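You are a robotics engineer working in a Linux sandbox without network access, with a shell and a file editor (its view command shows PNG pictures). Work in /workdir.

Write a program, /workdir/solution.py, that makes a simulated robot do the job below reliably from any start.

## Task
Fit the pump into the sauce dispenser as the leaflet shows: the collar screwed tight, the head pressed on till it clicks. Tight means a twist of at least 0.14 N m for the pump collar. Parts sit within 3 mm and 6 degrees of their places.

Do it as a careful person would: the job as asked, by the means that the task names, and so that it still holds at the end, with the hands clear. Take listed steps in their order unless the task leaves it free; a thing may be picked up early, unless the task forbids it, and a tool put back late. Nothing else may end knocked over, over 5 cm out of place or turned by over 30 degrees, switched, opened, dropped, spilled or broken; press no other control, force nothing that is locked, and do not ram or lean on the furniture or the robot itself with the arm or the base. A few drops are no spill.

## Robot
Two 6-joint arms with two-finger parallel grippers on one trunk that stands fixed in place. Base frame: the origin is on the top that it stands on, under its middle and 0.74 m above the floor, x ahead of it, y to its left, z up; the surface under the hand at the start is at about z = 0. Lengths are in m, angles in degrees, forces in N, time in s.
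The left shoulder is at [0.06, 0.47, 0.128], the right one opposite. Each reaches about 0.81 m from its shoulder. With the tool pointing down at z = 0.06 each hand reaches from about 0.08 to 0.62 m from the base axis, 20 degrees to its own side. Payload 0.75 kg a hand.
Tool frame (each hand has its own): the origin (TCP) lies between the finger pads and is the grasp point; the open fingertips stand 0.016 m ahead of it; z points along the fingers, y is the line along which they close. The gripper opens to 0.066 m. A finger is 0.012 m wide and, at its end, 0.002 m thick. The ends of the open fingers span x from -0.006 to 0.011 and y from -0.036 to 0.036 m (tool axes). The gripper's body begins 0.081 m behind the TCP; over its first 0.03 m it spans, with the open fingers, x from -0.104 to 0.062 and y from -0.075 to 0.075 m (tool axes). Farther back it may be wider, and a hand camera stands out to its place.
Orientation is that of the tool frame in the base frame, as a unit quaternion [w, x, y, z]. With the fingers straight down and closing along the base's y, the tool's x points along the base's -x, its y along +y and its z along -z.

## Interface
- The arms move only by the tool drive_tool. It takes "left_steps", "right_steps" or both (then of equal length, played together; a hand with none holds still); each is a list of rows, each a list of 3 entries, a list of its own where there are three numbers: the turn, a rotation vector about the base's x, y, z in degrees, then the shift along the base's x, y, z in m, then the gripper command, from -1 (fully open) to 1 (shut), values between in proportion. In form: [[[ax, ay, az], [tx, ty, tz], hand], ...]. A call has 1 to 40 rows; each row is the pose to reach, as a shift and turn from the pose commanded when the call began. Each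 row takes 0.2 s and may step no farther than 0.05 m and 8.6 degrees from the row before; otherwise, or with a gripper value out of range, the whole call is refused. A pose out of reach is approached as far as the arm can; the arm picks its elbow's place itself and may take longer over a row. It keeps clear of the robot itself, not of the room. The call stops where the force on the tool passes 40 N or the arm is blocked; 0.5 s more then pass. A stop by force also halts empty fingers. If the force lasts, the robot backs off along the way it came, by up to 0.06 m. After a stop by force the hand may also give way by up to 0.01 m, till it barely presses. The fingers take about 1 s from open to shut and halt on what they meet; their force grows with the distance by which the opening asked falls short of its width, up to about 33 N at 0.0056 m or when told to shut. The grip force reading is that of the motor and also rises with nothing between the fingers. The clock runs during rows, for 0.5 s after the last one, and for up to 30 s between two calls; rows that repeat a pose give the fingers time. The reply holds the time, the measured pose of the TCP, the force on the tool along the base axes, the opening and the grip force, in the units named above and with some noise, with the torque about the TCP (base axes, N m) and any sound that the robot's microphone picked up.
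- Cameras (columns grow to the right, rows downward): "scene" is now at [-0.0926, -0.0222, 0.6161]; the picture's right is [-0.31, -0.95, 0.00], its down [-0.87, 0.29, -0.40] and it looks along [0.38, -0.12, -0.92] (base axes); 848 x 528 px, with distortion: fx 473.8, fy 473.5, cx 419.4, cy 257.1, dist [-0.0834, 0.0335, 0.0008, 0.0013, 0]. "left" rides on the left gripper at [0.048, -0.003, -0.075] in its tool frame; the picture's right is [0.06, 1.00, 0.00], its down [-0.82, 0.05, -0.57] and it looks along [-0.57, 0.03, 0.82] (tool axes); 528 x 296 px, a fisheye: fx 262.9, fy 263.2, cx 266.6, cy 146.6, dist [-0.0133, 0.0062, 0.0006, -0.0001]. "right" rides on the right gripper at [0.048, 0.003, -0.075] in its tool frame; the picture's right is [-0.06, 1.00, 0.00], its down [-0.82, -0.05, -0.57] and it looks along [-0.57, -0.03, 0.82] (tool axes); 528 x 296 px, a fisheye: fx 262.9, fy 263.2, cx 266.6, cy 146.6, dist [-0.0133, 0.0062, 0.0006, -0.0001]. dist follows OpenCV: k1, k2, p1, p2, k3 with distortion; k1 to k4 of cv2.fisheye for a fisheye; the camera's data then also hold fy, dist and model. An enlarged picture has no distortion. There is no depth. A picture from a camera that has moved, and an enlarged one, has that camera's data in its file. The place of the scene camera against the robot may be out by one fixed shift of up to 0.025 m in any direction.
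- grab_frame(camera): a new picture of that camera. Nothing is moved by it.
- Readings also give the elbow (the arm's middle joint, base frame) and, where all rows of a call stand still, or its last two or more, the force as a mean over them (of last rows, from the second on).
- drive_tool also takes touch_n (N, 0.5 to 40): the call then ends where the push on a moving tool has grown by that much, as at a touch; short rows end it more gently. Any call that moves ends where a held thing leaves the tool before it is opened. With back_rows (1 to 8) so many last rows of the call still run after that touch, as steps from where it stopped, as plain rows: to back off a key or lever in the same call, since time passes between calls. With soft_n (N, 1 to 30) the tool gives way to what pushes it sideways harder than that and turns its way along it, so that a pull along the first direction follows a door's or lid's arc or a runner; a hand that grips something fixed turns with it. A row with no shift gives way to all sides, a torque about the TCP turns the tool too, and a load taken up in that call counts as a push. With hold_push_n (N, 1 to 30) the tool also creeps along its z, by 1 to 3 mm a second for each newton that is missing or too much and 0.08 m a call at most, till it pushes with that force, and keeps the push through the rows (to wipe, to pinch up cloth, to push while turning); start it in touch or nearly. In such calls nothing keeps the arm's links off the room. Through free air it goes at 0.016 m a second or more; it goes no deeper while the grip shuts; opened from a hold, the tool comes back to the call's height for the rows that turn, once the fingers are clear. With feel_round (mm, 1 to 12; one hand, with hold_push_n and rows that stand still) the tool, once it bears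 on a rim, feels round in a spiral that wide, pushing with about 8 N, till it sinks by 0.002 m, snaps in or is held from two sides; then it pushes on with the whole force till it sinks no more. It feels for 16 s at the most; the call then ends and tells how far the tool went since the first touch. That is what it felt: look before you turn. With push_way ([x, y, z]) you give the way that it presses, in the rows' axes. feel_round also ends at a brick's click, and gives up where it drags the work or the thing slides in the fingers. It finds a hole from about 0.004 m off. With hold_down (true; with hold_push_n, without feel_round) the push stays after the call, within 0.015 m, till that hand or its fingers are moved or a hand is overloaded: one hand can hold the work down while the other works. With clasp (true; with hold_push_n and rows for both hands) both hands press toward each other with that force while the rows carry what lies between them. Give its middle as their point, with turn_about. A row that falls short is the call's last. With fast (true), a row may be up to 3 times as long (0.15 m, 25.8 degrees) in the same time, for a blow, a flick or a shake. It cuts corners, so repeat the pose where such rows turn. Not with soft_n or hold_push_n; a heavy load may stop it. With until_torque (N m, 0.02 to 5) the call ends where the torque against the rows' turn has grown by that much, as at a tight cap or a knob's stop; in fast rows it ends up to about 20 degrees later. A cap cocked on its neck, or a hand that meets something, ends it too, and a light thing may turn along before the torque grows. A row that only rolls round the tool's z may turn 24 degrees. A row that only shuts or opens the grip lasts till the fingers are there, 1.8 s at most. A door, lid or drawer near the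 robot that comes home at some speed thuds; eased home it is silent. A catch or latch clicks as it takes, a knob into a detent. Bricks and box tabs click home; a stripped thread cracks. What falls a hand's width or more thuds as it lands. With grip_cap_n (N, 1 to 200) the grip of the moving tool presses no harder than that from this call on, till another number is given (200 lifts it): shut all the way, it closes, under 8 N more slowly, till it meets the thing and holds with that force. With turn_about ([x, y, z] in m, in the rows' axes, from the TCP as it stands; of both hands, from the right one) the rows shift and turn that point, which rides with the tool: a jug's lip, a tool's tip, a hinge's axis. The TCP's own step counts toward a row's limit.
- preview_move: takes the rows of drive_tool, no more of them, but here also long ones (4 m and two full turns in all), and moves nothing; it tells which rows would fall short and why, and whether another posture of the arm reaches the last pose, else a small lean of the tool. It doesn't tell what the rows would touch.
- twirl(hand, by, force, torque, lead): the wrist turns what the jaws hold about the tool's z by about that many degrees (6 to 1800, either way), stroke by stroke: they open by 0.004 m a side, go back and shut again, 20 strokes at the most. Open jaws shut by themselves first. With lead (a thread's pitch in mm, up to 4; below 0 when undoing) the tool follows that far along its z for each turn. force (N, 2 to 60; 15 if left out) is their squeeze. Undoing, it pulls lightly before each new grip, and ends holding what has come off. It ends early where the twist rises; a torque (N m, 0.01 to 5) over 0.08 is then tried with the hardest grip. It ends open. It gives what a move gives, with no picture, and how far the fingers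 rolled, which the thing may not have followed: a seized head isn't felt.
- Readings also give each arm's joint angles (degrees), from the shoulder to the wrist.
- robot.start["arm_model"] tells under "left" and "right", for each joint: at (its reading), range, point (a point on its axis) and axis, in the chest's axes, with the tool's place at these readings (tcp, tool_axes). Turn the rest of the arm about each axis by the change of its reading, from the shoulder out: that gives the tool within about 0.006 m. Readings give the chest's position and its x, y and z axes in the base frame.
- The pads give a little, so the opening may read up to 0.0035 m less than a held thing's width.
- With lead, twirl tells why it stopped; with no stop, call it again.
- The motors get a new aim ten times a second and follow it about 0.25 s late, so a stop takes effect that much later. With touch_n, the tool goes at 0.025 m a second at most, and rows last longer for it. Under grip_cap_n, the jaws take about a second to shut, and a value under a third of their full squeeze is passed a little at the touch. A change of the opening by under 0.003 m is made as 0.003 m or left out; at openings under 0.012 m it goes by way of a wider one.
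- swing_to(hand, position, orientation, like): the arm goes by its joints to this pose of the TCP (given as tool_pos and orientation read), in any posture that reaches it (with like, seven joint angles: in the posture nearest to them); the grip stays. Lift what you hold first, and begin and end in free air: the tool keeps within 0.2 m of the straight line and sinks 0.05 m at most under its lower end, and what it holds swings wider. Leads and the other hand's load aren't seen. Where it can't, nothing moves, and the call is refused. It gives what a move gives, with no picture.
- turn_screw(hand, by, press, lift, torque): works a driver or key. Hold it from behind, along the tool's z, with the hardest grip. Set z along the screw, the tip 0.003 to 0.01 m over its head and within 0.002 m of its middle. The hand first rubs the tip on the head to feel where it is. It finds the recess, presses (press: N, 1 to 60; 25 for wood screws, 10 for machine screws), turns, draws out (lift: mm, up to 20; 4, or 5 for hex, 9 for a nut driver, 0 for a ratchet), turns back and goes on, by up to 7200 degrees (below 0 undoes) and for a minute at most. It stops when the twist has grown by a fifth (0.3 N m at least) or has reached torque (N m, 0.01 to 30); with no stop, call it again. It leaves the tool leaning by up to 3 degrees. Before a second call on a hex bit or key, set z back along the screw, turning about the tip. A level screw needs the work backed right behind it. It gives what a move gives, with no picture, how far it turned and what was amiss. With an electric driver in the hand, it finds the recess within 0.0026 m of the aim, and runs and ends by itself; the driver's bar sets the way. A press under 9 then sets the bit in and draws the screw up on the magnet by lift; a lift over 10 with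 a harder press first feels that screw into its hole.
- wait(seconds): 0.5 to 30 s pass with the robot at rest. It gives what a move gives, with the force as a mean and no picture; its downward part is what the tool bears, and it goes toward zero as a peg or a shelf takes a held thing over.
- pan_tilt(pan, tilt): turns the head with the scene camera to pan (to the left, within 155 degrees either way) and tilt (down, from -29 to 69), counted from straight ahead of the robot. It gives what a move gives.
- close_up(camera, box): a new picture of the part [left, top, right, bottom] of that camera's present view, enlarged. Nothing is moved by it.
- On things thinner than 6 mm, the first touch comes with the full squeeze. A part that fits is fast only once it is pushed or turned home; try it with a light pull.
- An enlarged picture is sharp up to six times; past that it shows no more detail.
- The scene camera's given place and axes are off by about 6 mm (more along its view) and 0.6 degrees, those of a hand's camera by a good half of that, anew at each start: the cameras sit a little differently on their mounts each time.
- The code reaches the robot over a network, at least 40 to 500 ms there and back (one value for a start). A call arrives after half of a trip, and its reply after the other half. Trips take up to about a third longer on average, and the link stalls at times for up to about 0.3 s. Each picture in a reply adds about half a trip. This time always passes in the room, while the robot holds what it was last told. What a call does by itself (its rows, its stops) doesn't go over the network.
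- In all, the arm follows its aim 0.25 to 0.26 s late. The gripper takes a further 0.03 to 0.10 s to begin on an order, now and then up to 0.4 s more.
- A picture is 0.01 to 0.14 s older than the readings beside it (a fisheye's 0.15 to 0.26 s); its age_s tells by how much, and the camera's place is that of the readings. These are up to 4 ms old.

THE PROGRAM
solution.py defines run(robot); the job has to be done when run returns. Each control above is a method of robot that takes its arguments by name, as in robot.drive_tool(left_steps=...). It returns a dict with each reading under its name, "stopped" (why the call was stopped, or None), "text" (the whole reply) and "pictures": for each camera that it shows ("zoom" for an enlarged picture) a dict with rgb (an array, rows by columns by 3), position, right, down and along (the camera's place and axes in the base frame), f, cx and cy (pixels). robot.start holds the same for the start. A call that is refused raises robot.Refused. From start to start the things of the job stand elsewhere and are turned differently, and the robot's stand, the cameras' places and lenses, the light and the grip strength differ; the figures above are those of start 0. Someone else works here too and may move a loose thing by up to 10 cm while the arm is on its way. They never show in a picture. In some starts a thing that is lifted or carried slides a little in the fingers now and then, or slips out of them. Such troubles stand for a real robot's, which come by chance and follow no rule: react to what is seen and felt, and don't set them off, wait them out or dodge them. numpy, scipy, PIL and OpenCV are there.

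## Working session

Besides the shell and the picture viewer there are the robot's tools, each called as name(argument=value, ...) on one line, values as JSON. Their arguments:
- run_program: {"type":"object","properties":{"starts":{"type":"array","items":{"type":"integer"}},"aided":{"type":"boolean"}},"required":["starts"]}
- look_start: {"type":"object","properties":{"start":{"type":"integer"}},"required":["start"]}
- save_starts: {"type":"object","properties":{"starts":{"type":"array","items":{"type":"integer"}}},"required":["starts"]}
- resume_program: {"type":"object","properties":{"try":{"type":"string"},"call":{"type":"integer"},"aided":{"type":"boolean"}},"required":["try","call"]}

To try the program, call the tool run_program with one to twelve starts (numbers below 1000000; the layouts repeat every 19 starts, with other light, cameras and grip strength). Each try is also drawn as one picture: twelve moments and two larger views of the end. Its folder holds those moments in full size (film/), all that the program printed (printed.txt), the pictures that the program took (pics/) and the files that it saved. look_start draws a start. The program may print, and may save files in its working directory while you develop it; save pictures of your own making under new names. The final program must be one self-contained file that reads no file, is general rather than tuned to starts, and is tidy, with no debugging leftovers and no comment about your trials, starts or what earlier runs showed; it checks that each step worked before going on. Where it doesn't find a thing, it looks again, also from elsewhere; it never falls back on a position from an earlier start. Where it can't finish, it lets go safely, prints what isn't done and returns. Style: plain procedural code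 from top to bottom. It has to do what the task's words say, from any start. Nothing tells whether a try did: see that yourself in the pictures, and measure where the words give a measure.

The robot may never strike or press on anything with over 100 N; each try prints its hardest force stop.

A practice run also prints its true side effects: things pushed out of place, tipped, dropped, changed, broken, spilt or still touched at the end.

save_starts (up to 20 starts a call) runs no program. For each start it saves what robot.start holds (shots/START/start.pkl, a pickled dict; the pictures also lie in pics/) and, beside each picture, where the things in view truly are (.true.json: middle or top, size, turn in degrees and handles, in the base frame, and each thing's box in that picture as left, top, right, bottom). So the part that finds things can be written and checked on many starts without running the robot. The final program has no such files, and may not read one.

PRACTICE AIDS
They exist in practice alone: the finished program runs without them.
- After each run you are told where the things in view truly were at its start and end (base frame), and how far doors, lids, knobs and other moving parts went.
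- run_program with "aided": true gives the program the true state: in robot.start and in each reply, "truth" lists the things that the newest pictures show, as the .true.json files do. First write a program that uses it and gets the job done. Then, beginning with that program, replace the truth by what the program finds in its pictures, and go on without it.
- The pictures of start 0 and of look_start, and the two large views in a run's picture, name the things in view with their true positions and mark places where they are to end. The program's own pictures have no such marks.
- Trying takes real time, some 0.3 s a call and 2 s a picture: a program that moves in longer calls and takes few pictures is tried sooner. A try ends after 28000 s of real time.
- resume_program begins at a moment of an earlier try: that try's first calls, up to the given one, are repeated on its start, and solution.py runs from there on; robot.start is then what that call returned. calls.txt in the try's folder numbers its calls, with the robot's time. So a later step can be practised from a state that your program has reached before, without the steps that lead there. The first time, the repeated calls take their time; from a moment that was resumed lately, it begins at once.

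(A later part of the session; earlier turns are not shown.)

```bash
cd /workdir && wc -l src/* && cat src/a_base.py src/c_arm.py
```

```text
  213 src/a_base.py
  222 src/b_vision.py
  299 src/c_arm.py
  192 src/d_search.py
  135 src/e_plan.py
  368 src/f_steps.py
   71 src/g_run.py
   79 src/z_debug.py
 1579 total
"""Fit the pump into the sauce dispenser: barrel, spring, plunger, collar, head.

The things are found with the scene camera and measured by fitting the edges of
their shapes to enlarged pictures. Each part is taken and set in under the eye
of the hand's camera, which sees the part and its seat in the same picture, so
that the errors of the arm's readings cancel.

Poses are 4 x 4 matrices in metres; shapes are in millimetres, z up from the foot.
"""
from itertools import product

import cv2
import numpy as np
from scipy.spatial.transform import Rotation

MM = 0.001
HANDS = ("left", "right")
UP = np.array([0.0, 0.0, 1.0])
inv = np.linalg.inv
norm = np.linalg.norm

now = {}       # the robot, its last reply, what the hands do and hold, the corrections of readings
things = {}    # name -> pose, for everything that stands free in the room
fitted = {}    # name -> pose on the dispenser, for the parts that are in
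held = {}      # of the part in a hand: its name, the hand, and its pose in the tool frame


def need(condition, trouble):
    if not condition:
        raise RuntimeError(trouble)


# ---------------------------------------------------------------- geometry

def unit(v):
    return v / (norm(v, axis=-1, keepdims=True) + 1e-12)


def frame(position=(0, 0, 0), rotation=np.eye(3)):
    T = np.eye(4)
    T[:3, :3], T[:3, 3] = rotation, position
    return T


def turn(vector):
    return Rotation.from_rotvec(vector, degrees=True).as_matrix()


def rotvec(rotation):
    return Rotation.from_matrix(rotation).as_rotvec(degrees=True)


def rz(angle):
    c, s = np.cos(np.radians(angle)), np.sin(np.radians(angle))
    return np.array([[c, -s, 0], [s, c, 0], [0, 0, 1]])


def ry(angle):
    c, s = np.cos(np.radians(angle)), np.sin(np.radians(angle))
    return np.array([[c, 0, s], [0, 1, 0], [-s, 0, c]])


def spin(angle):
    return frame(rotation=rz(angle))


def rise(height):
    return frame(UP * height)


def apply(T, points):
    return np.asarray(points) @ T[:3, :3].T + T[:3, 3]


def bearing(vector):
    return np.degrees(np.arctan2(vector[1], vector[0]))


def wrap(angle):
    return (angle + 180) % 360 - 180


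def angle_between(a, b):
    return np.degrees(np.arccos(np.clip(unit(a) @ unit(b), -1, 1)))


def with_axis(T, axis):
    """The pose T, tipped the shortest way till its z lies along axis."""
    return frame(T[:3, 3], turn(unit(np.cross(T[:3, 2], axis)) * angle_between(T[:3, 2], axis)) @ T[:3, :3])


# ------------------------------------------------------------------ shapes
# rings (radius, z), lines (from, to) and rods (from, to, radius) give edges, sampled every
# step; tubes (bore, radius, foot, top) and hulls (half-spaces) are the solid; grain is the
# finest detail that the shape is true to.

def hull(*planes):
    planes = np.array(planes, float)
    return planes / norm(planes[:, :3], axis=1, keepdims=True)


def box(low, high):
    return hull(*np.column_stack([np.vstack([np.eye(3), -np.eye(3)]), np.r_[high, np.negative(low)]]))


def polygon(*corners):
    return list(zip(corners, corners[1:] + corners[:1]))


def rectangle(x, y, z):
    return polygon((-x, -y, z), (x, -y, z), (x, y, z), (-x, y, z))


def fingers(width):
    """The two fingers and the gripper's body, in the tool frame."""
    y = width / MM / 2
    lines, hulls = [], [box((-50, -75, -200), (40, 75, -81))]
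    for s in (1, -1):
        lines += [((8.2, s * y, 15.8), end) for end in ((-2.1, s * y, 15.8), (13.8, s * (y + 10.3), -10))]
        lines += [((-2.1, s * y, 15.8), (-10.9, s * (y + 1.5), -20))]
        hulls.append(hull((0, -s, 0, -y - 0.5), (0, s, 0.5, y + 11.5), (0, s, 0, y + 42), (1, 0, 0.21, 12.3),
                          (-1, 0, 0.24, 6.5), (0, 0, 1, 16.5), (0, 0, -1, 81)))
    return dict(step=0.5, lines=lines, hulls=hulls)


SHAPES = {
    "dispenser": dict(step=2, lines=rectangle(62, 75, 102), rings=[(22, 102), (22, 118.8), (16.7, 120)],
                      tubes=[(15.5, 22, 102, 118.8)], hulls=[box((-62, -75, 0), (62, 75, 102))]),
    "block": dict(step=3, lines=rectangle(95, 32, 36), hulls=[box((-95, -32, 0), (95, 32, 36))]),
    "leaflet": dict(step=8, grain=1.5,
                    lines=[((x, -93, 2), (x, 53, 265)) for x in (-211, -101, -1, 100, 210)]
                    + [((-210, y, z), (210, y, z)) for y, z in ((-93, 2), (-25, 124), (53, 265))],
                    hulls=[hull((0, -263, 146, 24751), (1, 0, 0, 210), (-1, 0, 0, 211), (0, 1, 0, 97),
                                (0, 0, 1, 265), (0, 0, -1, 0))]),
    "barrel": dict(step=1.2, rings=[(6, 0), (14.75, 43.8), (20, 92), (20, 95), (16, 112), (13, 112), (11.5, 110.6)],
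                   tubes=[(0, 6, 0, 40), (0, 14.75, 43.8, 48), (11.5, 14.75, 48, 92), (11.5, 20, 92, 95),
                          (11.5, 16, 95, 111.9)]),
    "spring": dict(step=1, grain=0.35, rings=[(9.6, 0.9), (9.6, 38.9), (8.2, 38.2)], tubes=[(8, 9.85, 2, 38)]),
    "plunger": dict(step=0.7, rings=[(11.1, 1), (11.1, 14.2), (11.1, 16.1), (11.1, 21), (6.5, 48.5), (4.5, 56.8),
                                     (3.3, 58)],
                    tubes=[(0, 11.1, 1, 21), (0, 6.5, 21, 48.5), (0, 4.5, 48.5, 56.8)]),
    "collar": dict(step=1.2, rings=[(25.7, 0), (26.3, 36.75), (25.15, 38), (7, 38)],
                   tubes=[(22.5, 25.7, 0, 4), (22.5, 26.5, 4, 33), (7, 26.3, 33, 36.75), (7, 25.15, 36.75, 38)]),
    "head": dict(step=1, rings=[(17, 0), (17, 21.4), (14.5, 24)], rods=[((0, -20, 15.8), (0, -58, 12.6), 4.5)],
                 tubes=[(0, 17, 0, 21.4), (0, 14.5, 21.4, 24)], hulls=[box((-3, -72, 9), (3, 0, 17))]),
}


def distance_to(shape, points):
    """A lower bound on the distance (mm) from points to a shape's solid."""
    found = [(points @ h[:, :3].T - h[:, 3]).max(1) for h in shape.get("hulls", ())]
    for _, radius, foot, top in shape.get("tubes", ()):
        side = norm(points[:, :2], axis=1) - radius
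        end = np.maximum(foot - points[:, 2], points[:, 2] - top)
        found.append(np.minimum(np.maximum(side, end), 0) + np.hypot(np.maximum(side, 0), np.maximum(end, 0)))
    return np.min(found, axis=0)


def hidden(shape, points, eye):
    """Which points the shape's solid hides from the eye."""
    ray = eye - points
    ray = np.where(np.abs(ray) < 1e-9, 1e-9, ray)
    skin = 0.15
    out = np.zeros(len(points), bool)
    for bore, radius, foot, top in shape.get("tubes", ()):
        ends = np.clip(np.sort((np.array([foot + skin, top - skin]) - points[:, 2:]) / ray[:, 2:]), 0, 1)
        nearest = np.clip(-(points[:, :2] * ray[:, :2]).sum(1) / (ray[:, :2] ** 2).sum(1), *ends.T)
        r = [norm(points[:, :2] + t[:, None] * ray[:, :2], axis=1) for t in (nearest, *ends.T)]
        out |= (ends[:, 1] > ends[:, 0]) & (r[0] < radius - skin) & (np.maximum(r[1], r[2]) > bore + skin)
    for h in shape.get("hulls", ()):
        rate = ray @ h[:, :3].T + 1e-12
        t = (h[:, 3] - skin - points @ h[:, :3].T) / rate
        out |= np.where(rate < 0, t, 0).max(1).clip(0) < np.where(rate > 0, t, 1).min(1).clip(None, 1)
    return out


def curves(shape, eye):
    """Points and tangents along the edges and limbs of a shape, as seen from the eye."""
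    step, points, tangents = shape["step"], [], []
    for radius, z in shape.get("rings", ()):
        a = np.linspace(0, 2 * np.pi, int(2 * np.pi * radius / step) + 6, endpoint=False)
        points.append(np.column_stack([radius * np.cos(a), radius * np.sin(a), np.full(len(a), z)]))
        tangents.append(np.column_stack([-np.sin(a), np.cos(a), 0 * a]))
    lines = [np.array(line, float) for line in shape.get("lines", ())]
    rods = [((0, 0, foot), (0, 0, top), radius) for _, radius, foot, top in shape.get("tubes", ())]
    for a, b, radius in rods + shape.get("rods", []):
        ends = np.array([a, b], float)
        along = unit(ends[1] - ends[0])
        out = eye - ends[0] - along * ((eye - ends[0]) @ along)
        c = radius / (norm(out) + 1e-9)
        if c < 0.98:
            lines += [ends + radius * (unit(out) * c + s * np.cross(along, unit(out)) * np.sqrt(1 - c * c))
                      for s in (1, -1)]
    for a, b in lines:
        n = int(norm(b - a) / step) + 1
        points.append(a + np.outer((np.arange(n) + 0.5) / n, b - a))
        tangents.append(np.tile(unit(b - a), (n, 1)))
    return np.vstack(points), np.vstack(tangents)


def extent(model, T):
    """Points (m) that span a model: a list of (shape, pose within the model)."""
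    return np.vstack([apply(T @ at, curves(shape, np.array([900.0, 0, 400]))[0] * MM) for shape, at in model])


def model_of(name):
    """A thing as a list of (shape, pose within it); the dispenser comes with the parts that show on it."""
    parts = [(SHAPES[part], at) for part, at in fitted.items() if name == "dispenser" and part != "spring"]
    return [(SHAPES[name], np.eye(4))] + parts


def placed(model, T):
    return [(shape, T @ at) for shape, at in model]


# -------------------------------------------------------------------- arms

UPPER_ARM, ELBOW_OFFSET, FOREARM, HAND_LENGTH = 0.3059, 11.31, 0.3, 0.1997
OPEN = 0.066
SLACK = np.array([0.19, 0.68, 0.47, 0.15, 0.25, 0.2])   # degrees by which friction holds each joint back


def take_readings(reply):
    """Keep a reply's readings; True if its call ran to the end."""
    now["reply"] = reply
    for hand in HANDS:
        w, x, y, z = reply[hand + "_orientation"]
        now["read"][hand] = frame(reply[hand + "_tool_pos"], Rotation.from_quat([x, y, z, w]).as_matrix())
    return not reply.get("stopped")


def skew(hand, roll):
    """How the tool truly lies from its reading, at an angle of the last joint."""
    return spin(-roll) @ now["skew"][hand] @ spin(roll)


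def tool_pose(hand):
    return now["read"][hand] @ skew(hand, joints_now(hand)[5])


def held_pose():
    return tool_pose(held["hand"]) @ held["pose"]


def as_read(hand, T):
    """What the readings say when the tool is truly at T."""
    q = wrist_solution(hand, T @ inv(skew(hand, wrist_solution(hand, T)[5])))
    return T @ inv(skew(hand, q[5]))


def opening(hand):
    return now["reply"][hand + "_gripper_width"]


def gripping(hand, name):
    return abs(opening(hand) / MM + 1.6 - WAYS[name]["width"]) < 3


def holding(hand=None):
    """Whether the hand, or either hand, holds a part; a part that the fingers have lost is forgotten."""
    if held and not gripping(held["hand"], held["name"]):
        held.clear()
    return bool(held) and hand in (None, held["hand"])


def shoulder(hand):
    start = now["robot"].start
    return np.add(start["chest position"], start["arm_model"][hand]["point"][1])


def joints_now(hand):
    mirror = 1 if hand == "right" else -1
    return np.delete(now["reply"][hand + "_joint angles"], 2) * [mirror, 1, 1, mirror, 1, mirror]


def reading_at(hand, q):
    """The elbow's place and the tool's pose as they are read at six joint angles."""
    elbow = shoulder(hand) + UPPER_ARM * (rz(q[0]) @ ry(q[1] + ELBOW_OFFSET))[:, 2]
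    fore = rz(q[0]) @ ry(q[1] + q[2])
    rotation = fore @ rz(q[3]) @ ry(q[4]) @ rz(q[5])
    return elbow, frame(elbow + FOREARM * fore[:, 2] + HAND_LENGTH * rotation[:, 2], rotation)


def arm_at(hand, q):
    elbow, T = reading_at(hand, q)
    return elbow, T @ skew(hand, q[5])


def wrist_solution(hand, T):
    """Joint angles that give a reading, with the elbow up and the wrist bent down."""
    wrist = T[:3, 3] - HAND_LENGTH * T[:3, 2] - shoulder(hand)
    d = np.clip(norm(wrist), 0.02, UPPER_ARM + FOREARM - 1e-5)
    lean = np.degrees(np.arctan2(norm(wrist[:2]), wrist[2]))
    upper, fore = (np.degrees(np.arccos((a * a + d * d - b * b) / (2 * a * d)))
                   for a, b in ((UPPER_ARM, FOREARM), (FOREARM, UPPER_ARM)))
    W = (rz(bearing(wrist)) @ ry(lean + fore)).T @ T[:3, :3]
    return np.array([bearing(wrist), lean - upper - ELBOW_OFFSET, upper + fore + ELBOW_OFFSET,
                     bearing(W[:, 2]), angle_between(W[:, 2], UP), bearing([-W[2, 0], W[2, 1]])])


def joints_for(hand, T):
    """Joint angles for a tool pose, away from their limits; None if there are none."""
    q = wrist_solution(hand, as_read(hand, T))
    within = (q > [-165, -98, 27, -140, 12, -168]) & (q < [165, 66, 166, 140, 123, 168])
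    return q if within.all() else None


def hand_spheres(width):
    """Spheres (x, y, z, radius in the tool frame) that cover the gripper."""
    spheres = [(0.003, s * (width / 2 + 0.8 * r), z, r) for s in (1, -1)
               for z, r in ((0.011, 0.005), (0, 0.008), (-0.015, 0.012), (-0.035, 0.017), (-0.06, 0.021))]
    spheres += [(x, y, -0.099, 0.02) for x in (-0.03, 0.007, 0.044) for y in np.linspace(-0.057, 0.057, 5)]
    spheres += [(x, y, z, 0.02) for x in (-0.058, -0.086) for y in (-0.025, 0.025) for z in (-0.099, -0.13)]
    return np.array(spheres + [(0.048, 0, -0.08, 0.014)] + [(0, 0, z, 0.045) for z in (-0.135, -0.17, -0.2)])


def fixed_parts():
    """The camera's mast, its foot and the feet of the arms."""
    mast = dict(step=40, tubes=[(0, 17, 0, 560)]), frame([0.016, 0, 0], ry(-16.4))
    feet = [(dict(step=20, tubes=[(0, 105, 0, 15), (0, 65, 0, 165)]), frame(shoulder(hand) * [1, 1, 0]))
            for hand in HANDS]
    return [mast, (dict(step=20, tubes=[(0, 50, 0, 38), (0, 45, 0, 65)]), np.eye(4))] + feet


def furnishings(*without):
    """Everything that stands on the table, as (shape, pose)."""
    found = fixed_parts()
    for name, T in things.items():
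        if name not in without:
            found += placed(model_of(name), T)
    return [(shape, at) for shape, at in found if not any(shape is SHAPES[name] for name in without)]


def obstacles(*without):
    return [(shape, inv(T)) for shape, T in furnishings(*without)]


def clearance(hand, q, around, width=OPEN, load=None, fingertips=True):
    """How far (m) the arm, and the load (points in the tool frame), stay from the table and the obstacles."""
    elbow, T = arm_at(hand, q)
    spheres = hand_spheres(width)[0 if fingertips else 10:]
    if load is not None:
        spheres = np.vstack([spheres, np.column_stack([load, np.zeros(len(load))])])
    wrist = T[:3, 3] - HAND_LENGTH * T[:3, 2]
    points = np.vstack([apply(T, spheres[:, :3]), np.linspace(wrist, elbow, 7)[1:]])
    radii = np.r_[spheres[:, 3], np.full(6, 0.035)]
    gaps = [distance_to(shape, apply(back, points) / MM) * MM - radii for shape, back in around]
    upper_arm = np.linspace(shoulder(hand), elbow, 8)[:6]
    folded = norm(points[:len(spheres), None] - upper_arm, axis=2).min(1) - spheres[:, 3] - 0.03
    return min(np.min(gaps), folded.min(), (points[:, 2] - radii + 0.02 * (radii < 0.009)).min())


def rows_for(hand, steps):
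    return {hand + "_steps": [[rotvec(rotation).tolist(), list(map(float, shift)), now["grip"][hand]]
                              for rotation, shift in steps]}


def within_reach(hand, T):
    """Whether the robot itself finds that the arm can get to T, and a little nearer in, without meeting its body."""
    at = now["read"][hand]
    poses = [reading_at(hand, q)[1] for q in np.linspace(joints_now(hand), joints_for(hand, rise(0.045) @ T), 9)[1:]]
    poses += [as_read(hand, frame(draw * inward(hand, T)) @ T) for draw in (0, 0.008)]
    steps = [(U[:3, :3] @ at[:3, :3].T, U[:3, 3] - at[:3, 3]) for U in poses]
    return "fall short" not in now["robot"].preview_move(**rows_for(hand, steps))["text"]


def send(hand, steps, **options):
    """Play steps (turn matrix, shift) from the commanded pose; False if the move was stopped."""
    done = take_readings(now["robot"].drive_tool(**rows_for(hand, steps), **options))
    now["aim"][hand] = steps[-1][0] @ now["aim"][hand] if done else now["read"][hand][:3, :3]
    return done


def drive(hand, poses, **options):
    """Run through poses a row apart and come to rest, leading each joint by its slack; False if stopped."""
    q = wrist_solution(hand, now["read"][hand])
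    lead = np.clip(now["ordered"][hand] - q, -SLACK, SLACK)
    orders = [reading_at(hand, q + lead)[1]]
    for T in poses + poses[-1:]:
        last, q = q, wrist_solution(hand, as_read(hand, T))
        lead = np.clip(lead + SLACK * (q - last) / 0.025, -SLACK, SLACK)
        orders += line(orders[-1], reading_at(hand, q + lead)[1], 0.047, 8.2)
    now["ordered"][hand] = q + lead
    sag = now["aim"][hand] @ orders[0][:3, :3].T
    for i in range(0, len(orders) - 1, 40):
        if not send(hand, [(sag @ T[:3, :3] @ now["aim"][hand].T, T[:3, 3] - orders[i][:3, 3])
                           for T in orders[i + 1:i + 41]], **options):
            now["ordered"][hand] = wrist_solution(hand, now["read"][hand])
            return False
    return True


def stay(hand, rows=2, **options):
    return send(hand, [(np.eye(3), np.zeros(3))] * rows, **options)


def line(a, b, step, angle=5):
    """Poses from a to b, at most a step (m) and an angle apart."""
    shift, twist = b[:3, 3] - a[:3, 3], rotvec(b[:3, :3] @ a[:3, :3].T)
    n = int(max(norm(shift) / step, norm(twist) / angle)) + 1
    return [frame(a[:3, 3] + shift * k / n, turn(twist * k / n) @ a[:3, :3]) for k in range(1, n + 1)]


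def glide(hand, T, step=0.015, **options):
    return drive(hand, line(tool_pose(hand), T, step), **options)


def settle(hand, T, sideways=0.6, height=1.5):
    """Bring the tool to T, and take out what the joints' friction leaves, to within so many mm."""
    moved = glide(hand, T)
    for _ in range(5):
        at = tool_pose(hand)
        shift, twist = T[:3, 3] - at[:3, 3], rotvec(T[:3, :3] @ at[:3, :3].T)
        if not moved or (norm(shift[:2]) < sideways * MM and abs(shift[2]) < height * MM and norm(twist) < 0.7):
            break
        moved = drive(hand, [frame(at[:3, 3] + (0.8 * shift).clip(-0.004, 0.004),
                                   turn((0.7 * twist).clip(-2, 2)) @ at[:3, :3])])
    return moved


def bear_down(hand, T, depth):
    """Lower the command by a depth (m), and steer the yielding arm back onto the line and the lean of T."""
    at = tool_pose(hand)
    goal = frame(at[:3, 3] + (T[:3, 3] - at[:3, 3]) * [0.7, 0.7, 0] - depth * UP, T[:3, :3])
    return drive(hand, line(at, goal, 0.002))


def lower(hand, T):
    """Lower the tool to T by short steps, pushing only lightly on what holds it up, and take that push off again."""
    ahead = 0
    while ahead < 0.012 and tool_pose(hand)[2, 3] > T[2, 3] + 0.0012:
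        height = tool_pose(hand)[2, 3]
        depth = min(0.005, height - T[2, 3])
        if not bear_down(hand, T, depth):
            return
        ahead += depth - (height - tool_pose(hand)[2, 3])
    if ahead > 0.004:
        bear_down(hand, T, 0.002 - ahead)


def set_grip(hand, width, force=200):
    now["grip"][hand] = float(np.clip(1 - 2 * width / OPEN, -1, 1))
    stay(hand, grip_cap_n=force)


def joint_path(hand, stations):
    """Joint angles, a row apart, through the stations."""
    path = []
    for a, b in zip(stations, stations[1:]):
        fine = [arm_at(hand, q)[1] for q in np.linspace(a, b, 9)]
        rows = max(max(norm(U[:3, 3] - V[:3, 3]) / 0.038, norm(rotvec(U[:3, :3] @ V[:3, :3].T)) / 7.5)
                   for U, V in zip(fine, fine[1:]))
        path += list(np.linspace(a, b, int(8 * rows) + 2)[1:])
    return path


def inward(hand, T):
    return unit((shoulder(hand) - T[:3, 3]) * [1, 1, 0])


def raised(hand, T, height, draw):
    """Joint angles for T lifted to a height and drawn in toward the shoulder, by more where the arm is too short."""
    for more in (0, 0.04, 0.08, 0.13, 0.2, -0.05, -0.1):
        q = joints_for(hand, frame(UP * (height - T[2, 3]) + (draw + more) * inward(hand, T)) @ T)
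        if q is not None:
            return q
    return None


def route(hand, q_from, q_to, load=None, width=OPEN):
    """The shortest of a few paths between two postures that keeps clear of things, or else the clearest."""
    around = obstacles()
    ends = [(arm_at(hand, q)[1], q) for q in (q_from, q_to)]
    wanted = min([0.025] + [clearance(hand, q, around, width, load) - 0.002 for _, q in ends])
    best = (-1, None)
    for draw, height in product((0, 0.1), (0, 0.2, 0.25, 0.3, 0.36, 0.42)):
        over = [raised(hand, T, height, draw) for T, _ in ends if T[2, 3] < height - 0.01]
        path = joint_path(hand, [q_from] + [q for q in over if q is not None] + [q_to])
        gap = min(clearance(hand, q, around, width, load) for q in path)
        if gap >= wanted:
            return path
        best = max(best, (gap, path), key=lambda b: b[0])
    return best[1] if best[0] > 0 else None


def travel(hand, T):
    """Take the tool, and what it holds, to T through free air; False if it didn't get there."""
    goal = joints_for(hand, T)
    if goal is None:
        return False
    now["goal"] = hand, goal
    for _ in range(2):
        load = extent(model_of(held["name"]), held["pose"])[::20] if holding(hand) else None
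        path = route(hand, joints_now(hand), goal, load, opening(hand))
        if path is None:
            return False
        drive(hand, [arm_at(hand, q)[1] for q in path])
        at = tool_pose(hand)
        if norm(at[:3, 3] - T[:3, 3]) < 0.02 and norm(rotvec(at[:3, :3] @ T[:3, :3].T)) < 6:
            return True
    return False


def tool_rotation(heading, pitch):
    """Fingers down and closing level, tipped forward by pitch along a heading."""
    return rz(heading) @ ry(180 - pitch)


def park(hand):
    """Take a hand out of the way, high on its own side."""
    T = frame(shoulder(hand) * [1, 1, 0] + [0.24, 0, 0.35], tool_rotation(0, 0))
    return norm(tool_pose(hand)[:3, 3] - T[:3, 3]) < 0.03 or travel(hand, T)
```

```bash
cd /workdir && cat src/b_vision.py src/d_search.py
```

```text
# ------------------------------------------------------------------ vision

def stated_pose(picture):
    axes = np.column_stack([picture["right"], picture["down"], picture["along"]])
    return frame(picture["position"], Rotation.from_matrix(axes).as_matrix())


def camera_pose(camera):
    if camera == "scene":
        return now["scene_error"] @ now["scene_stated"]
    return tool_pose(camera) @ now["mount"][camera]


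def frame_pixels(camera, points):
    """Where points lie in the camera's own, distorted frame, and which are inside it."""
    lens = now["robot"].start["pictures"][camera]
    c = apply(inv(camera_pose(camera)), points)
    r = norm(c[:, :2], axis=1) + 1e-9
    t = np.arctan2(r, c[:, 2])
    if lens.get("model") != "fisheye":
        t = np.tan(np.minimum(t, 1.0))
    k = lens.get("dist", (0, 0))
    pixels = c[:, :2] * (t * (1 + k[0] * t ** 2 + k[1] * t ** 4) / r)[:, None] * lens["f"] + [lens["cx"], lens["cy"]]
    size = np.array(lens["rgb"].shape[1::-1])
    return pixels, ((pixels > 0) & (pixels < size)).all(1), size


def enlarge(camera, area):
    """An enlarged picture of an area of the frame, with its gradients and the camera's pose."""
    reply = now["robot"].close_up(camera=camera, box=[int(round(v)) for v in area])
    picture = dict(reply["pictures"]["zoom"], camera=camera)
    if camera == "scene":
        now["scene_stated"] = stated_pose(picture)
    picture["T"] = camera_pose(camera)
    return add_gradients(picture)


def whole_scene():
    return enlarge("scene", np.r_[0, 0, frame_pixels("scene", UP[None])[2]])


def add_gradients(picture):
    image = cv2.GaussianBlur(np.sqrt(picture["rgb"].astype(np.float32) / 255 + 0.01), (0, 0), 1.0)
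    picture["gx"] = cv2.Sobel(image, cv2.CV_32F, 1, 0, scale=0.125)
    picture["gy"] = cv2.Sobel(image, cv2.CV_32F, 0, 1, scale=0.125)
    picture["noise"] = 2.5 * np.sqrt(np.median((picture["gx"] ** 2 + picture["gy"] ** 2).sum(2))) + 0.001
    return picture


def picture_of(camera, points, margin):
    """An enlarged picture that shows the points with a margin (m); None if they are out of view."""
    spread = np.vstack([points + margin * s * axis for axis in camera_pose(camera)[:3, :2].T for s in (1, -1)])
    pixels, inside, size = frame_pixels(camera, spread)
    if inside.mean() < 0.15:
        return None
    low, high = pixels[inside].min(0), pixels[inside].max(0)
    half = np.maximum((high - low) / 2, size / 12)
    middle = np.clip((low + high) / 2, half, size - half)
    return enlarge(camera, np.r_[middle - half, middle + half])


def project(picture, points):
    c = (points - picture["T"][:3, 3]) @ picture["T"][:3, :3]
    return c[..., :2] / np.maximum(c[..., 2:], 1e-3) * picture["f"] + [picture["cx"], picture["cy"]]


def outline(model, T, picture, blockers=()):
    """The model's visible edge points: in the room, in the picture, and their normals there."""
    eye = picture["T"][:3, 3]
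    points, tangents = [], []
    for shape, at in placed(model, T):
        p, t = curves(shape, apply(inv(at), eye) / MM)
        points.append(apply(at, p * MM))
        tangents.append(t @ at[:3, :3].T)
    points, tangents = np.vstack(points), np.vstack(tangents)
    pixels = project(picture, points)
    seen = ((pixels > 3) & (pixels < np.array(picture["rgb"].shape[1::-1]) - 4)).all(1)
    for shape, at in placed(model, T) + list(blockers):
        seen &= ~hidden(shape, apply(inv(at), points) / MM, apply(inv(at), eye) / MM)
    along = unit(project(picture, points + tangents * 1e-4) - pixels)
    return points[seen], pixels[seen], np.column_stack([-along[:, 1], along[:, 0]])[seen]


def nearest_edges(picture, pixels, normals, reach):
    """Along each normal, the offset of the best edge within reach (px), and how clear it is."""
    offsets = np.arange(-reach - 0.5, reach + 0.51, 0.5)
    along = normals[:, ::-1] * [1, -1]
    gx = gy = 0
    for slide in (-1.5, 0, 1.5):
        at = ((pixels + slide * along)[:, None] + offsets[:, None] * normals[:, None]).astype(np.float32)
        gx = gx + cv2.remap(picture["gx"], at, None, cv2.INTER_LINEAR) / 3
        gy = gy + cv2.remap(picture["gy"], at, None, cv2.INTER_LINEAR) / 3
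    across, lengthwise = (norm(gx * d[:, None, :1] + gy * d[:, None, 1:], axis=2) for d in (normals, along))
    clear = (across ** 2 - 3 * lengthwise ** 2) / (across ** 2 + lengthwise ** 2 + picture["noise"] ** 2)
    a, b, c = across[:, :-2], across[:, 1:-1], across[:, 2:]
    clear = clear[:, 1:-1].clip(0) * ((b >= a) & (b > c))
    best = np.arange(len(b)), np.argmax(clear * b ** 0.25 * np.exp(-(offsets[1:-1] / reach) ** 2), 1)
    between = np.clip(0.25 * (a - c)[best] / np.minimum((a - 2 * b + c)[best], -1e-9), -0.25, 0.25)
    return offsets[1:-1][best[1]] + between, clear[best]


def fit(model, T, picture, doubt, blockers=(), reaches=(10, 6, 4, 3, 2, 2), expected=None):
    """The pose that lays the model's edges on the picture's, and the share of them that match.

    doubt is how far the expected pose may be off: sideways and in height (mm), in tilt and in turn (degrees).
    """
    expected = T if expected is None else expected
    prior = np.diag(np.repeat(np.r_[np.multiply(doubt[:2], MM), np.radians(doubt[2:])], [2, 1, 2, 1]) ** -2.0)
    for reach in reaches:
        points, pixels, normals = outline(model, T, picture, blockers)
        if len(points) < 20:
            return T, 0.0
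        offsets, clear = nearest_edges(picture, pixels, normals, reach)
        J = np.column_stack([((project(picture, points + 1e-5 * e) - pixels) * normals).sum(1) / 1e-5
                             for e in np.eye(3)])
        J = np.hstack([J, np.cross(points - T[:3, 3], J)])
        pull = np.r_[expected[:3, 3] - T[:3, 3], np.radians(rotvec(expected[:3, :3] @ T[:3, :3].T))]
        step = np.zeros(6)
        for spread in reach / np.array([1, 2, 3, 4]):
            weight = 0.25 * clear / (1 + ((offsets - J @ step) / spread) ** 2) ** 2
            step = np.linalg.solve(J.T @ (J * weight[:, None]) + prior, J.T @ (weight * offsets) + prior @ pull)
        T = frame(T[:3, 3] + step[:3], turn(np.degrees(step[3:])) @ T[:3, :3])
    return T, float(np.mean(clear * np.exp(-(offsets - J @ step) ** 2)))


def edge_directions(picture, blur):
    """Two maps that tell how strongly, and which way, an edge runs near each pixel."""
    if ("edges", blur) not in picture:
        gx, gy = picture["gx"], picture["gy"]
        xx, yy, xy = (gx * gx).sum(2), (gy * gy).sum(2), (gx * gy).sum(2)
        maps = np.dstack([xx - yy, 2 * xy]) / (xx + yy + 2 * picture["noise"] ** 2)[..., None]
        picture["edges", blur] = cv2.GaussianBlur(maps.astype(np.float32), (0, 0), blur)
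    return picture["edges", blur]


def sweep(model, T, picture, span, blockers=(), keep=3):
    """The best few shifts of the model within span (m), as (score, pose)."""
    points, _, normals = outline(model, T, picture, blockers)
    if len(points) < 20:
        return []
    every = max(1, len(points) // 120)
    points, normals = points[::every], normals[::every]
    sight = points.mean(0) - picture["T"][:3, 3]
    pixel = norm(sight) / picture["f"]
    stride = max(1.5, span / pixel / 28)
    size = norm(points - points.mean(0), axis=1).max()
    across = np.arange(-span, span + 1e-9, stride * pixel)
    layers = int(np.clip(span / (1.5 * stride * pixel * norm(sight) / size), 1, 4))
    grid = np.stack(np.meshgrid(across, across, np.linspace(-span, span, 2 * layers + 1) * 0.7), -1).reshape(-1, 3)
    shifts = grid @ with_axis(picture["T"], sight)[:3, :3].T
    at = project(picture, points + shifts[:, None]).astype(np.float32)
    maps = edge_directions(picture, round(stride * 0.8, 1))
    wanted = np.column_stack([normals[:, 0] ** 2 - normals[:, 1] ** 2, 2 * normals[:, 0] * normals[:, 1]])
    score = (cv2.remap(maps, at, None, cv2.INTER_NEAREST) * wanted).sum(2).mean(1)
    found = []
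    for _ in range(keep):
        i = score.argmax()
        found.append((score[i], frame(shifts[i]) @ T))
        score[norm(grid[:, :2] - grid[i, :2], axis=1) < 3 * stride * pixel] = -1
    return found


def coarsened(picture, model, T):
    """The picture with no finer detail than the model is true to."""
    grain = min(shape.get("grain", 0.12) for shape, _ in model) * MM
    k = norm(T[:3, 3] - picture["T"][:3, 3]) / grain / picture["f"]
    if k > 0.9:
        return picture
    return add_gradients(dict(rgb=cv2.resize(picture["rgb"], None, fx=k, fy=k, interpolation=cv2.INTER_AREA),
                              T=picture["T"], f=picture["f"] * k,
                              cx=(picture["cx"] + 0.5) * k - 0.5, cy=(picture["cy"] + 0.5) * k - 0.5))


def match(model, T, picture, span, doubt, blockers=()):
    """Search for the model within span (m) of T, then fit it: its pose and the share of edges that match."""
    if picture is None:
        return T, 0.0
    picture = coarsened(picture, model, T)
    starts = [T] + [start for _, start in sweep(model, T, picture, span, blockers)]
    rough = [fit(model, start, picture, doubt, blockers, (16, 10, 6, 4, 3), T) for start in starts]
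    rough.append(fit(model, T, picture, doubt, blockers, (4, 3, 3)))
    return fit(model, max(rough, key=lambda r: r[1])[0], picture, doubt, blockers, (4, 3, 2, 2), T)


def in_the_way(*without):
    """All that may hide something from a camera: what stands on the table, the hands and what they hold."""
    found = furnishings(*without) + [(fingers(opening(hand)), tool_pose(hand)) for hand in HANDS]
    if held and held["name"] not in without:
        found.append((SHAPES[held["name"]], held_pose()))
    return found


def calibrate_scene():
    """Correct the place of the scene camera by where it sees the foot of its own mast."""
    model = [(dict(step=2, rings=[(50, 38)], hulls=[box((-60, -60, 0), (-30, 60, 40))]), frame([0.001, 0, 0]))]
    picture = picture_of("scene", extent(model, np.eye(4)), 0.045)
    seen, quality = match(model, np.eye(4), picture, 0.04, (25, 15, 0.01, 0.01))
    if quality > 0.45:
        now["scene_error"] = inv(seen) @ now["scene_error"]
    return quality > 0.45


def calibrate_mount(hand):
    """Correct the place of a hand's camera by where it sees its own fingers."""
    model, T = [(dict(fingers(opening(hand)), hulls=[]), np.eye(4))], tool_pose(hand)
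    picture = picture_of(hand, extent(model, T), 0.008)
    seen, quality = match(model, T, picture, 0.012, (4, 4, 0.25, 0.25))
    if quality > 0.65:
        now["mount"][hand] = inv(seen) @ picture["T"]
    return quality > 0.65


def register(hand, seen, known):
    """Correct a hand's readings, so that what it saw at one pose lies at the pose where it is known to be."""
    roll = spin(joints_now(hand)[5])
    error = roll @ inv(now["read"][hand]) @ known @ inv(seen) @ tool_pose(hand) @ inv(roll)
    if norm(error[:3, 3]) > 0.032 or norm(rotvec(error[:3, :3])) > 13:
        return False
    now["skew"][hand] = error
    return True


# --------------------------------------------------------------- searching
# A tone is a range of brightness, blueness and greenness against the brown table. A thing
# is looked for where the points of its first pattern have its tone and those of the second have not.

TONES = dict(light=((0.15, 0.25, -9), (9, 9, 9)), grey=((-0.2, 0.23, -9), (9, 9, 9)),
             dark=((-9, 0.3, -9), (-0.1, 9, 9)), wood=((0.2, -0.5, 0.025), (9, 0.1, 9)),
             orange=((-9, -9, -9), (9, -0.55, 9)))
PATTERNS = {
    "leaflet": ("light", dict(step=60, lines=polygon((-198, -86, 14), (198, -86, 14), (198, -44, 90), (-198, -44, 90))),
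                dict(step=50, lines=polygon((-225, -44, 90), (-225, -107, 0), (225, -107, 0), (225, -44, 90))[:3])),
    "dispenser": ("light", dict(step=30, lines=rectangle(54, 67, 102)), dict(step=30, lines=rectangle(70, 83, 102))),
    "block": ("wood", dict(step=25, lines=rectangle(88, 25, 36)), dict(step=25, lines=rectangle(103, 40, 36))),
    "barrel": ("grey", dict(step=15, rings=[(9, 55), (9, 75), (14, 112)]), dict(step=30, rings=[(32, 45), (34, 100)])),
    "spring": ("light", dict(step=15, rings=[(6, 15), (6, 33)]), dict(step=15, rings=[(26, 22)])),
    "plunger": ("orange", dict(step=15, rings=[(7, 14), (3, 42)]), dict(step=15, rings=[(28, 25)])),
    "collar": ("dark", dict(step=15, rings=[(19, 10), (19, 36)]), dict(step=20, rings=[(45, 19)])),
    "head": ("light", dict(step=4, rings=[(11, 22)], lines=[((0, -22, 15), (0, -66, 12))] * 2),
             dict(step=8, lines=polygon((-13, -70, 12), (-27, 0, 12), (0, 29, 12), (27, 0, 12), (13, -70, 12))[:4])),
}
LYING = {"barrel": frame([-0.06, 0, 0.01], ry(83.8)), "spring": frame([-0.02, 0, 0.01], ry(90)),
         "plunger": frame([-0.02, 0, 0.0115], ry(95)), "collar": frame([-0.019, 0, 0.0263], ry(90))}
ROUND = ("barrel", "spring", "plunger", "collar")
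FOUND = dict(leaflet=0.45, dispenser=0.55, block=0.55, barrel=0.45, spring=0.4, plunger=0.42, collar=0.42, head=0.47)


def pattern(name, which):
    return curves(PATTERNS[name][which], UP)[0] * MM


def levelled(seen, T, picture):
    """A seen pose, brought along the line of sight to the height and the tilt of T."""
    eye, place = picture["T"][:3, 3], seen[:3, 3]
    return frame(eye + (place - eye) * (T[2, 3] - eye[2]) / (place[2] - eye[2]),
                 rz(rotvec(seen[:3, :3] @ T[:3, :3].T)[2]) @ T[:3, :3])


def tone_map(picture, tone, known):
    """1 where a pixel has the tone, 0 where it hasn't, 0.5 where a known thing is in the way."""
    colour = np.log(cv2.GaussianBlur(picture["rgb"].astype(np.float32), (0, 0), 0.8) + 8)
    colour = colour @ np.array([[1 / 3, -1, -0.5], [1 / 3, 0, 1], [1 / 3, 1, -0.5]], np.float32)
    colour -= np.median(colour[colour[..., 1] <= np.percentile(colour[..., 1], 40)], 0)
    found = ((colour > TONES[tone][0]) & (colour < TONES[tone][1])).all(2).astype(np.float32)
    for shape, at in known:
        points = apply(at, curves(shape, apply(inv(at), picture["T"][:3, 3]) / MM)[0] * MM)
        points = points[(points - picture["T"][:3, 3]) @ picture["T"][:3, 2] > 0.03]
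        if len(points):
            cv2.fillConvexPoly(found, cv2.convexHull(project(picture, points).astype(np.int32)), 0.5)
    return found


def tones_at(picture, tones, places, points):
    """The tone under each of the points, when they are shifted to each of the places."""
    at = project(picture, places[:, None] + points).astype(np.float32)
    return np.vstack([cv2.remap(tones, part, None, cv2.INTER_NEAREST, borderValue=0.5)
                      for part in np.array_split(at, len(at) // 30000 + 1)])


def guesses(name, rest, picture):
    """The likeliest few poses on the table for a thing that rests in a given way, as (score, pose)."""
    known = furnishings(name)
    tones = tone_map(picture, PATTERNS[name][0], known)
    inner, outer = apply(rest, pattern(name, 1)), apply(rest, pattern(name, 2))
    middle = inner.mean(0) * [1, 1, 0]
    inner, outer = inner - middle, outer - middle
    step = np.clip(np.ptp(inner, axis=0).max() / 30, 0.004, 0.01)
    table = np.stack(np.meshgrid(np.arange(-0.3, 0.75, step), np.arange(-0.6, 0.6, step), 0), -1).reshape(-1, 3)
    table = table[norm(table - picture["T"][:3, 3], axis=1) < (1 if picture["camera"] == "scene" else 0.45)]
    places = table[(tones_at(picture, tones, table, inner[::len(inner) // 10]) == 1).mean(1) > 0.15]
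    poses, scores = [], []
    for yaw in range(0, 1 if name in ROUND and rest[2, 2] > 0.5 else 360, 8) if len(places) else ():
        within, around = (tones_at(picture, tones, places, points @ rz(yaw).T).mean(1) for points in (inner, outer))
        scores.append(within - around)
        poses.append(np.column_stack([places - rz(yaw) @ middle, np.full(len(places), yaw)]))
    found, scores, poses = [], np.ravel(scores), np.reshape(poses, (-1, 4))
    while len(found) < 6 and scores.max(initial=0) > 0.3:
        score, pose = scores.max(), poses[scores.argmax()]
        scores[(norm(poses[:, :2] - pose[:2], axis=1) < 0.025) & (abs(wrap(poses[:, 3] - pose[3])) < 45)] = 0
        T = frame(pose[:3], rz(pose[3])) @ rest
        seen, quality = fit(model_of(name), T, picture, (10, 2, 0.3, 8), known, (6, 4, 3, 2, 2))
        found.append((score + quality, levelled(seen, T, picture)))
    return found


def recognise(name, camera, T):
    """Zoom in on a guessed pose, and note the thing's pose if its edges match there."""
    picture = picture_of(camera, extent(model_of(name), T), 0.03)
    model, around = model_of(name), in_the_way(name)
    seen, quality = match(model, T, picture, 0.025, (15, 5, 1 if camera == "scene" else 2.5, 8), around)
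    if quality < FOUND[name] or len(outline(model, seen, picture, around)[0]) < 0.25 * len(extent(model, seen)):
        return False
    things[name] = levelled(seen, T, picture)
    return True


def locate(name, camera, overview):
    """Look for a thing in a camera's view: where it was, in the block's holes, standing, or lying."""
    places = [things[name]] if name in things else []
    if name in ("spring", "plunger") and "block" in things:
        holes = [things["block"] @ frame([x, 0, 0.026]) for x in (0, 0.06, -0.06)]
        tones = tone_map(overview, PATTERNS[name][0], ())
        places += [T for T in holes if tones_at(overview, tones, T[None, :3, 3], pattern(name, 1)).mean() > 0.3]
    if any(recognise(name, camera, T) for T in places):
        return True
    for rest in [np.eye(4)] + ([LYING[name]] if name in LYING else []):
        for score, T in sorted(guesses(name, rest, overview), key=lambda guess: -guess[0])[:3]:
            if score > 0.7 and recognise(name, camera, T):
                return True
    return False


def survey():
    """With the hands out of the way, see where everything is that is neither fitted nor held."""
    for hand in HANDS:
        park(hand)
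    overview = whole_scene()
    last = things.get("dispenser")
    locate("leaflet", "scene", overview)
    if not locate("dispenser", "scene", overview):
        things.pop("dispenser", None)
    for name in ("block", "collar", "head", "barrel", "plunger", "spring"):
        if name not in fitted and name != held.get("name"):
            locate(name, "scene", overview)
    find("dispenser")
    if last is None or norm(things["dispenser"][:3, 3] - last[:3, 3]) > 0.006:
        now["checked"].clear()


def viewpoints(point, distance, hands, pitches=(0, 12, 24, 36)):
    """Poses from which a hand's camera sees a point from a distance, the easiest first, as (cost, hand, pose)."""
    around, found = obstacles(), []
    screens = [(shape, back) for shape, back in around if distance_to(shape, apply(back, [point]) / MM)[0] > 15]
    sight = frame([0.048 - distance * 0.35, 0, -0.075 + distance * 0.937])
    for hand, heading, pitch in product(hands, range(0, 360, 15), pitches):
        T = frame(point, tool_rotation(heading, pitch)) @ inv(sight)
        cost = strain(hand, [T], around, OPEN, 0.03) + ((pitch - 15) / 20) ** 2
        eye = (T @ now["mount"][hand])[:3, 3]
        if cost < np.inf and not any(hidden(shape, apply(back, [point]) / MM, apply(back, eye) / MM)[0]
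                                     for shape, back in screens):
            found.append((cost, hand, T))
    return sorted(found, key=lambda view: view[0])


def free_hands():
    return [hand for hand in HANDS if not holding(hand)]


def go_and_look(views):
    """Take a hand to the first of the views that it can get to; that hand, or None."""
    for _, hand, T in views[:3]:
        park(HANDS[hand == "left"])
        if travel(hand, T):
            return hand
    return None


def find(name):
    """Make sure that a thing's place is known: the hands look for it where the scene camera has not found it."""
    eye = camera_pose("scene")[:3, 3]
    behind = [things[screen][:3, 3] + gap * unit((things[screen][:3, 3] - eye) * [1, 1, 0])
              for screen, gap in (("dispenser", 0.135), ("block", 0.07)) if screen in things]
    elsewhere = [(-0.12, 0, 0)] + [(x, y, 0) for x in (0.15, 0.42, -0.1) for y in (0.24, -0.24)]
    for point in behind + elsewhere:
        if name in things:
            return
        views = viewpoints(point + 0.03 * UP, 0.3, free_hands())
        if views and "dispenser" in things:
            check_hand(views[0][1])
        hand = go_and_look(views)
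        overview = hand and picture_of(hand, np.array([point]), 0.18)
        if overview:
            locate(name, hand, overview)
    need(name in things, f"the {name} is not to be found")


def read_label(picture):
    """Tell from a picture which of the dispenser's two narrow faces has the label, and make that its -y face."""
    eye = picture["T"][:3, 3]
    bands = np.array([(x, -76, z) for pair in ((69, 81), (45, 61), (25, 37)) for z in pair for x in range(-40, 41, 5)])
    for T in (things["dispenser"], things["dispenser"] @ spin(180)):
        points = apply(T, bands * MM)
        pixels = project(picture, points)
        seen = ((pixels > 0) & (pixels < picture["rgb"].shape[1::-1])).all(1)
        for shape, at in in_the_way():
            seen &= ~hidden(shape, apply(inv(at), points) / MM, apply(inv(at), eye) / MM)
        if unit(eye - points.mean(0)) @ -T[:3, 1] > 0.17 and seen.reshape(3, -1).mean(1).min() > 0.7:
            blue = cv2.remap(picture["rgb"][..., 2], pixels.astype(np.float32)[None], None, cv2.INTER_LINEAR)
            upper, stripe, lower = np.median(np.log(blue.reshape(3, -1) + 8.0), axis=1)
            things["dispenser"] = T if min(upper, lower) - stripe > 0.4 else T @ spin(180)
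            return True
    return False
```

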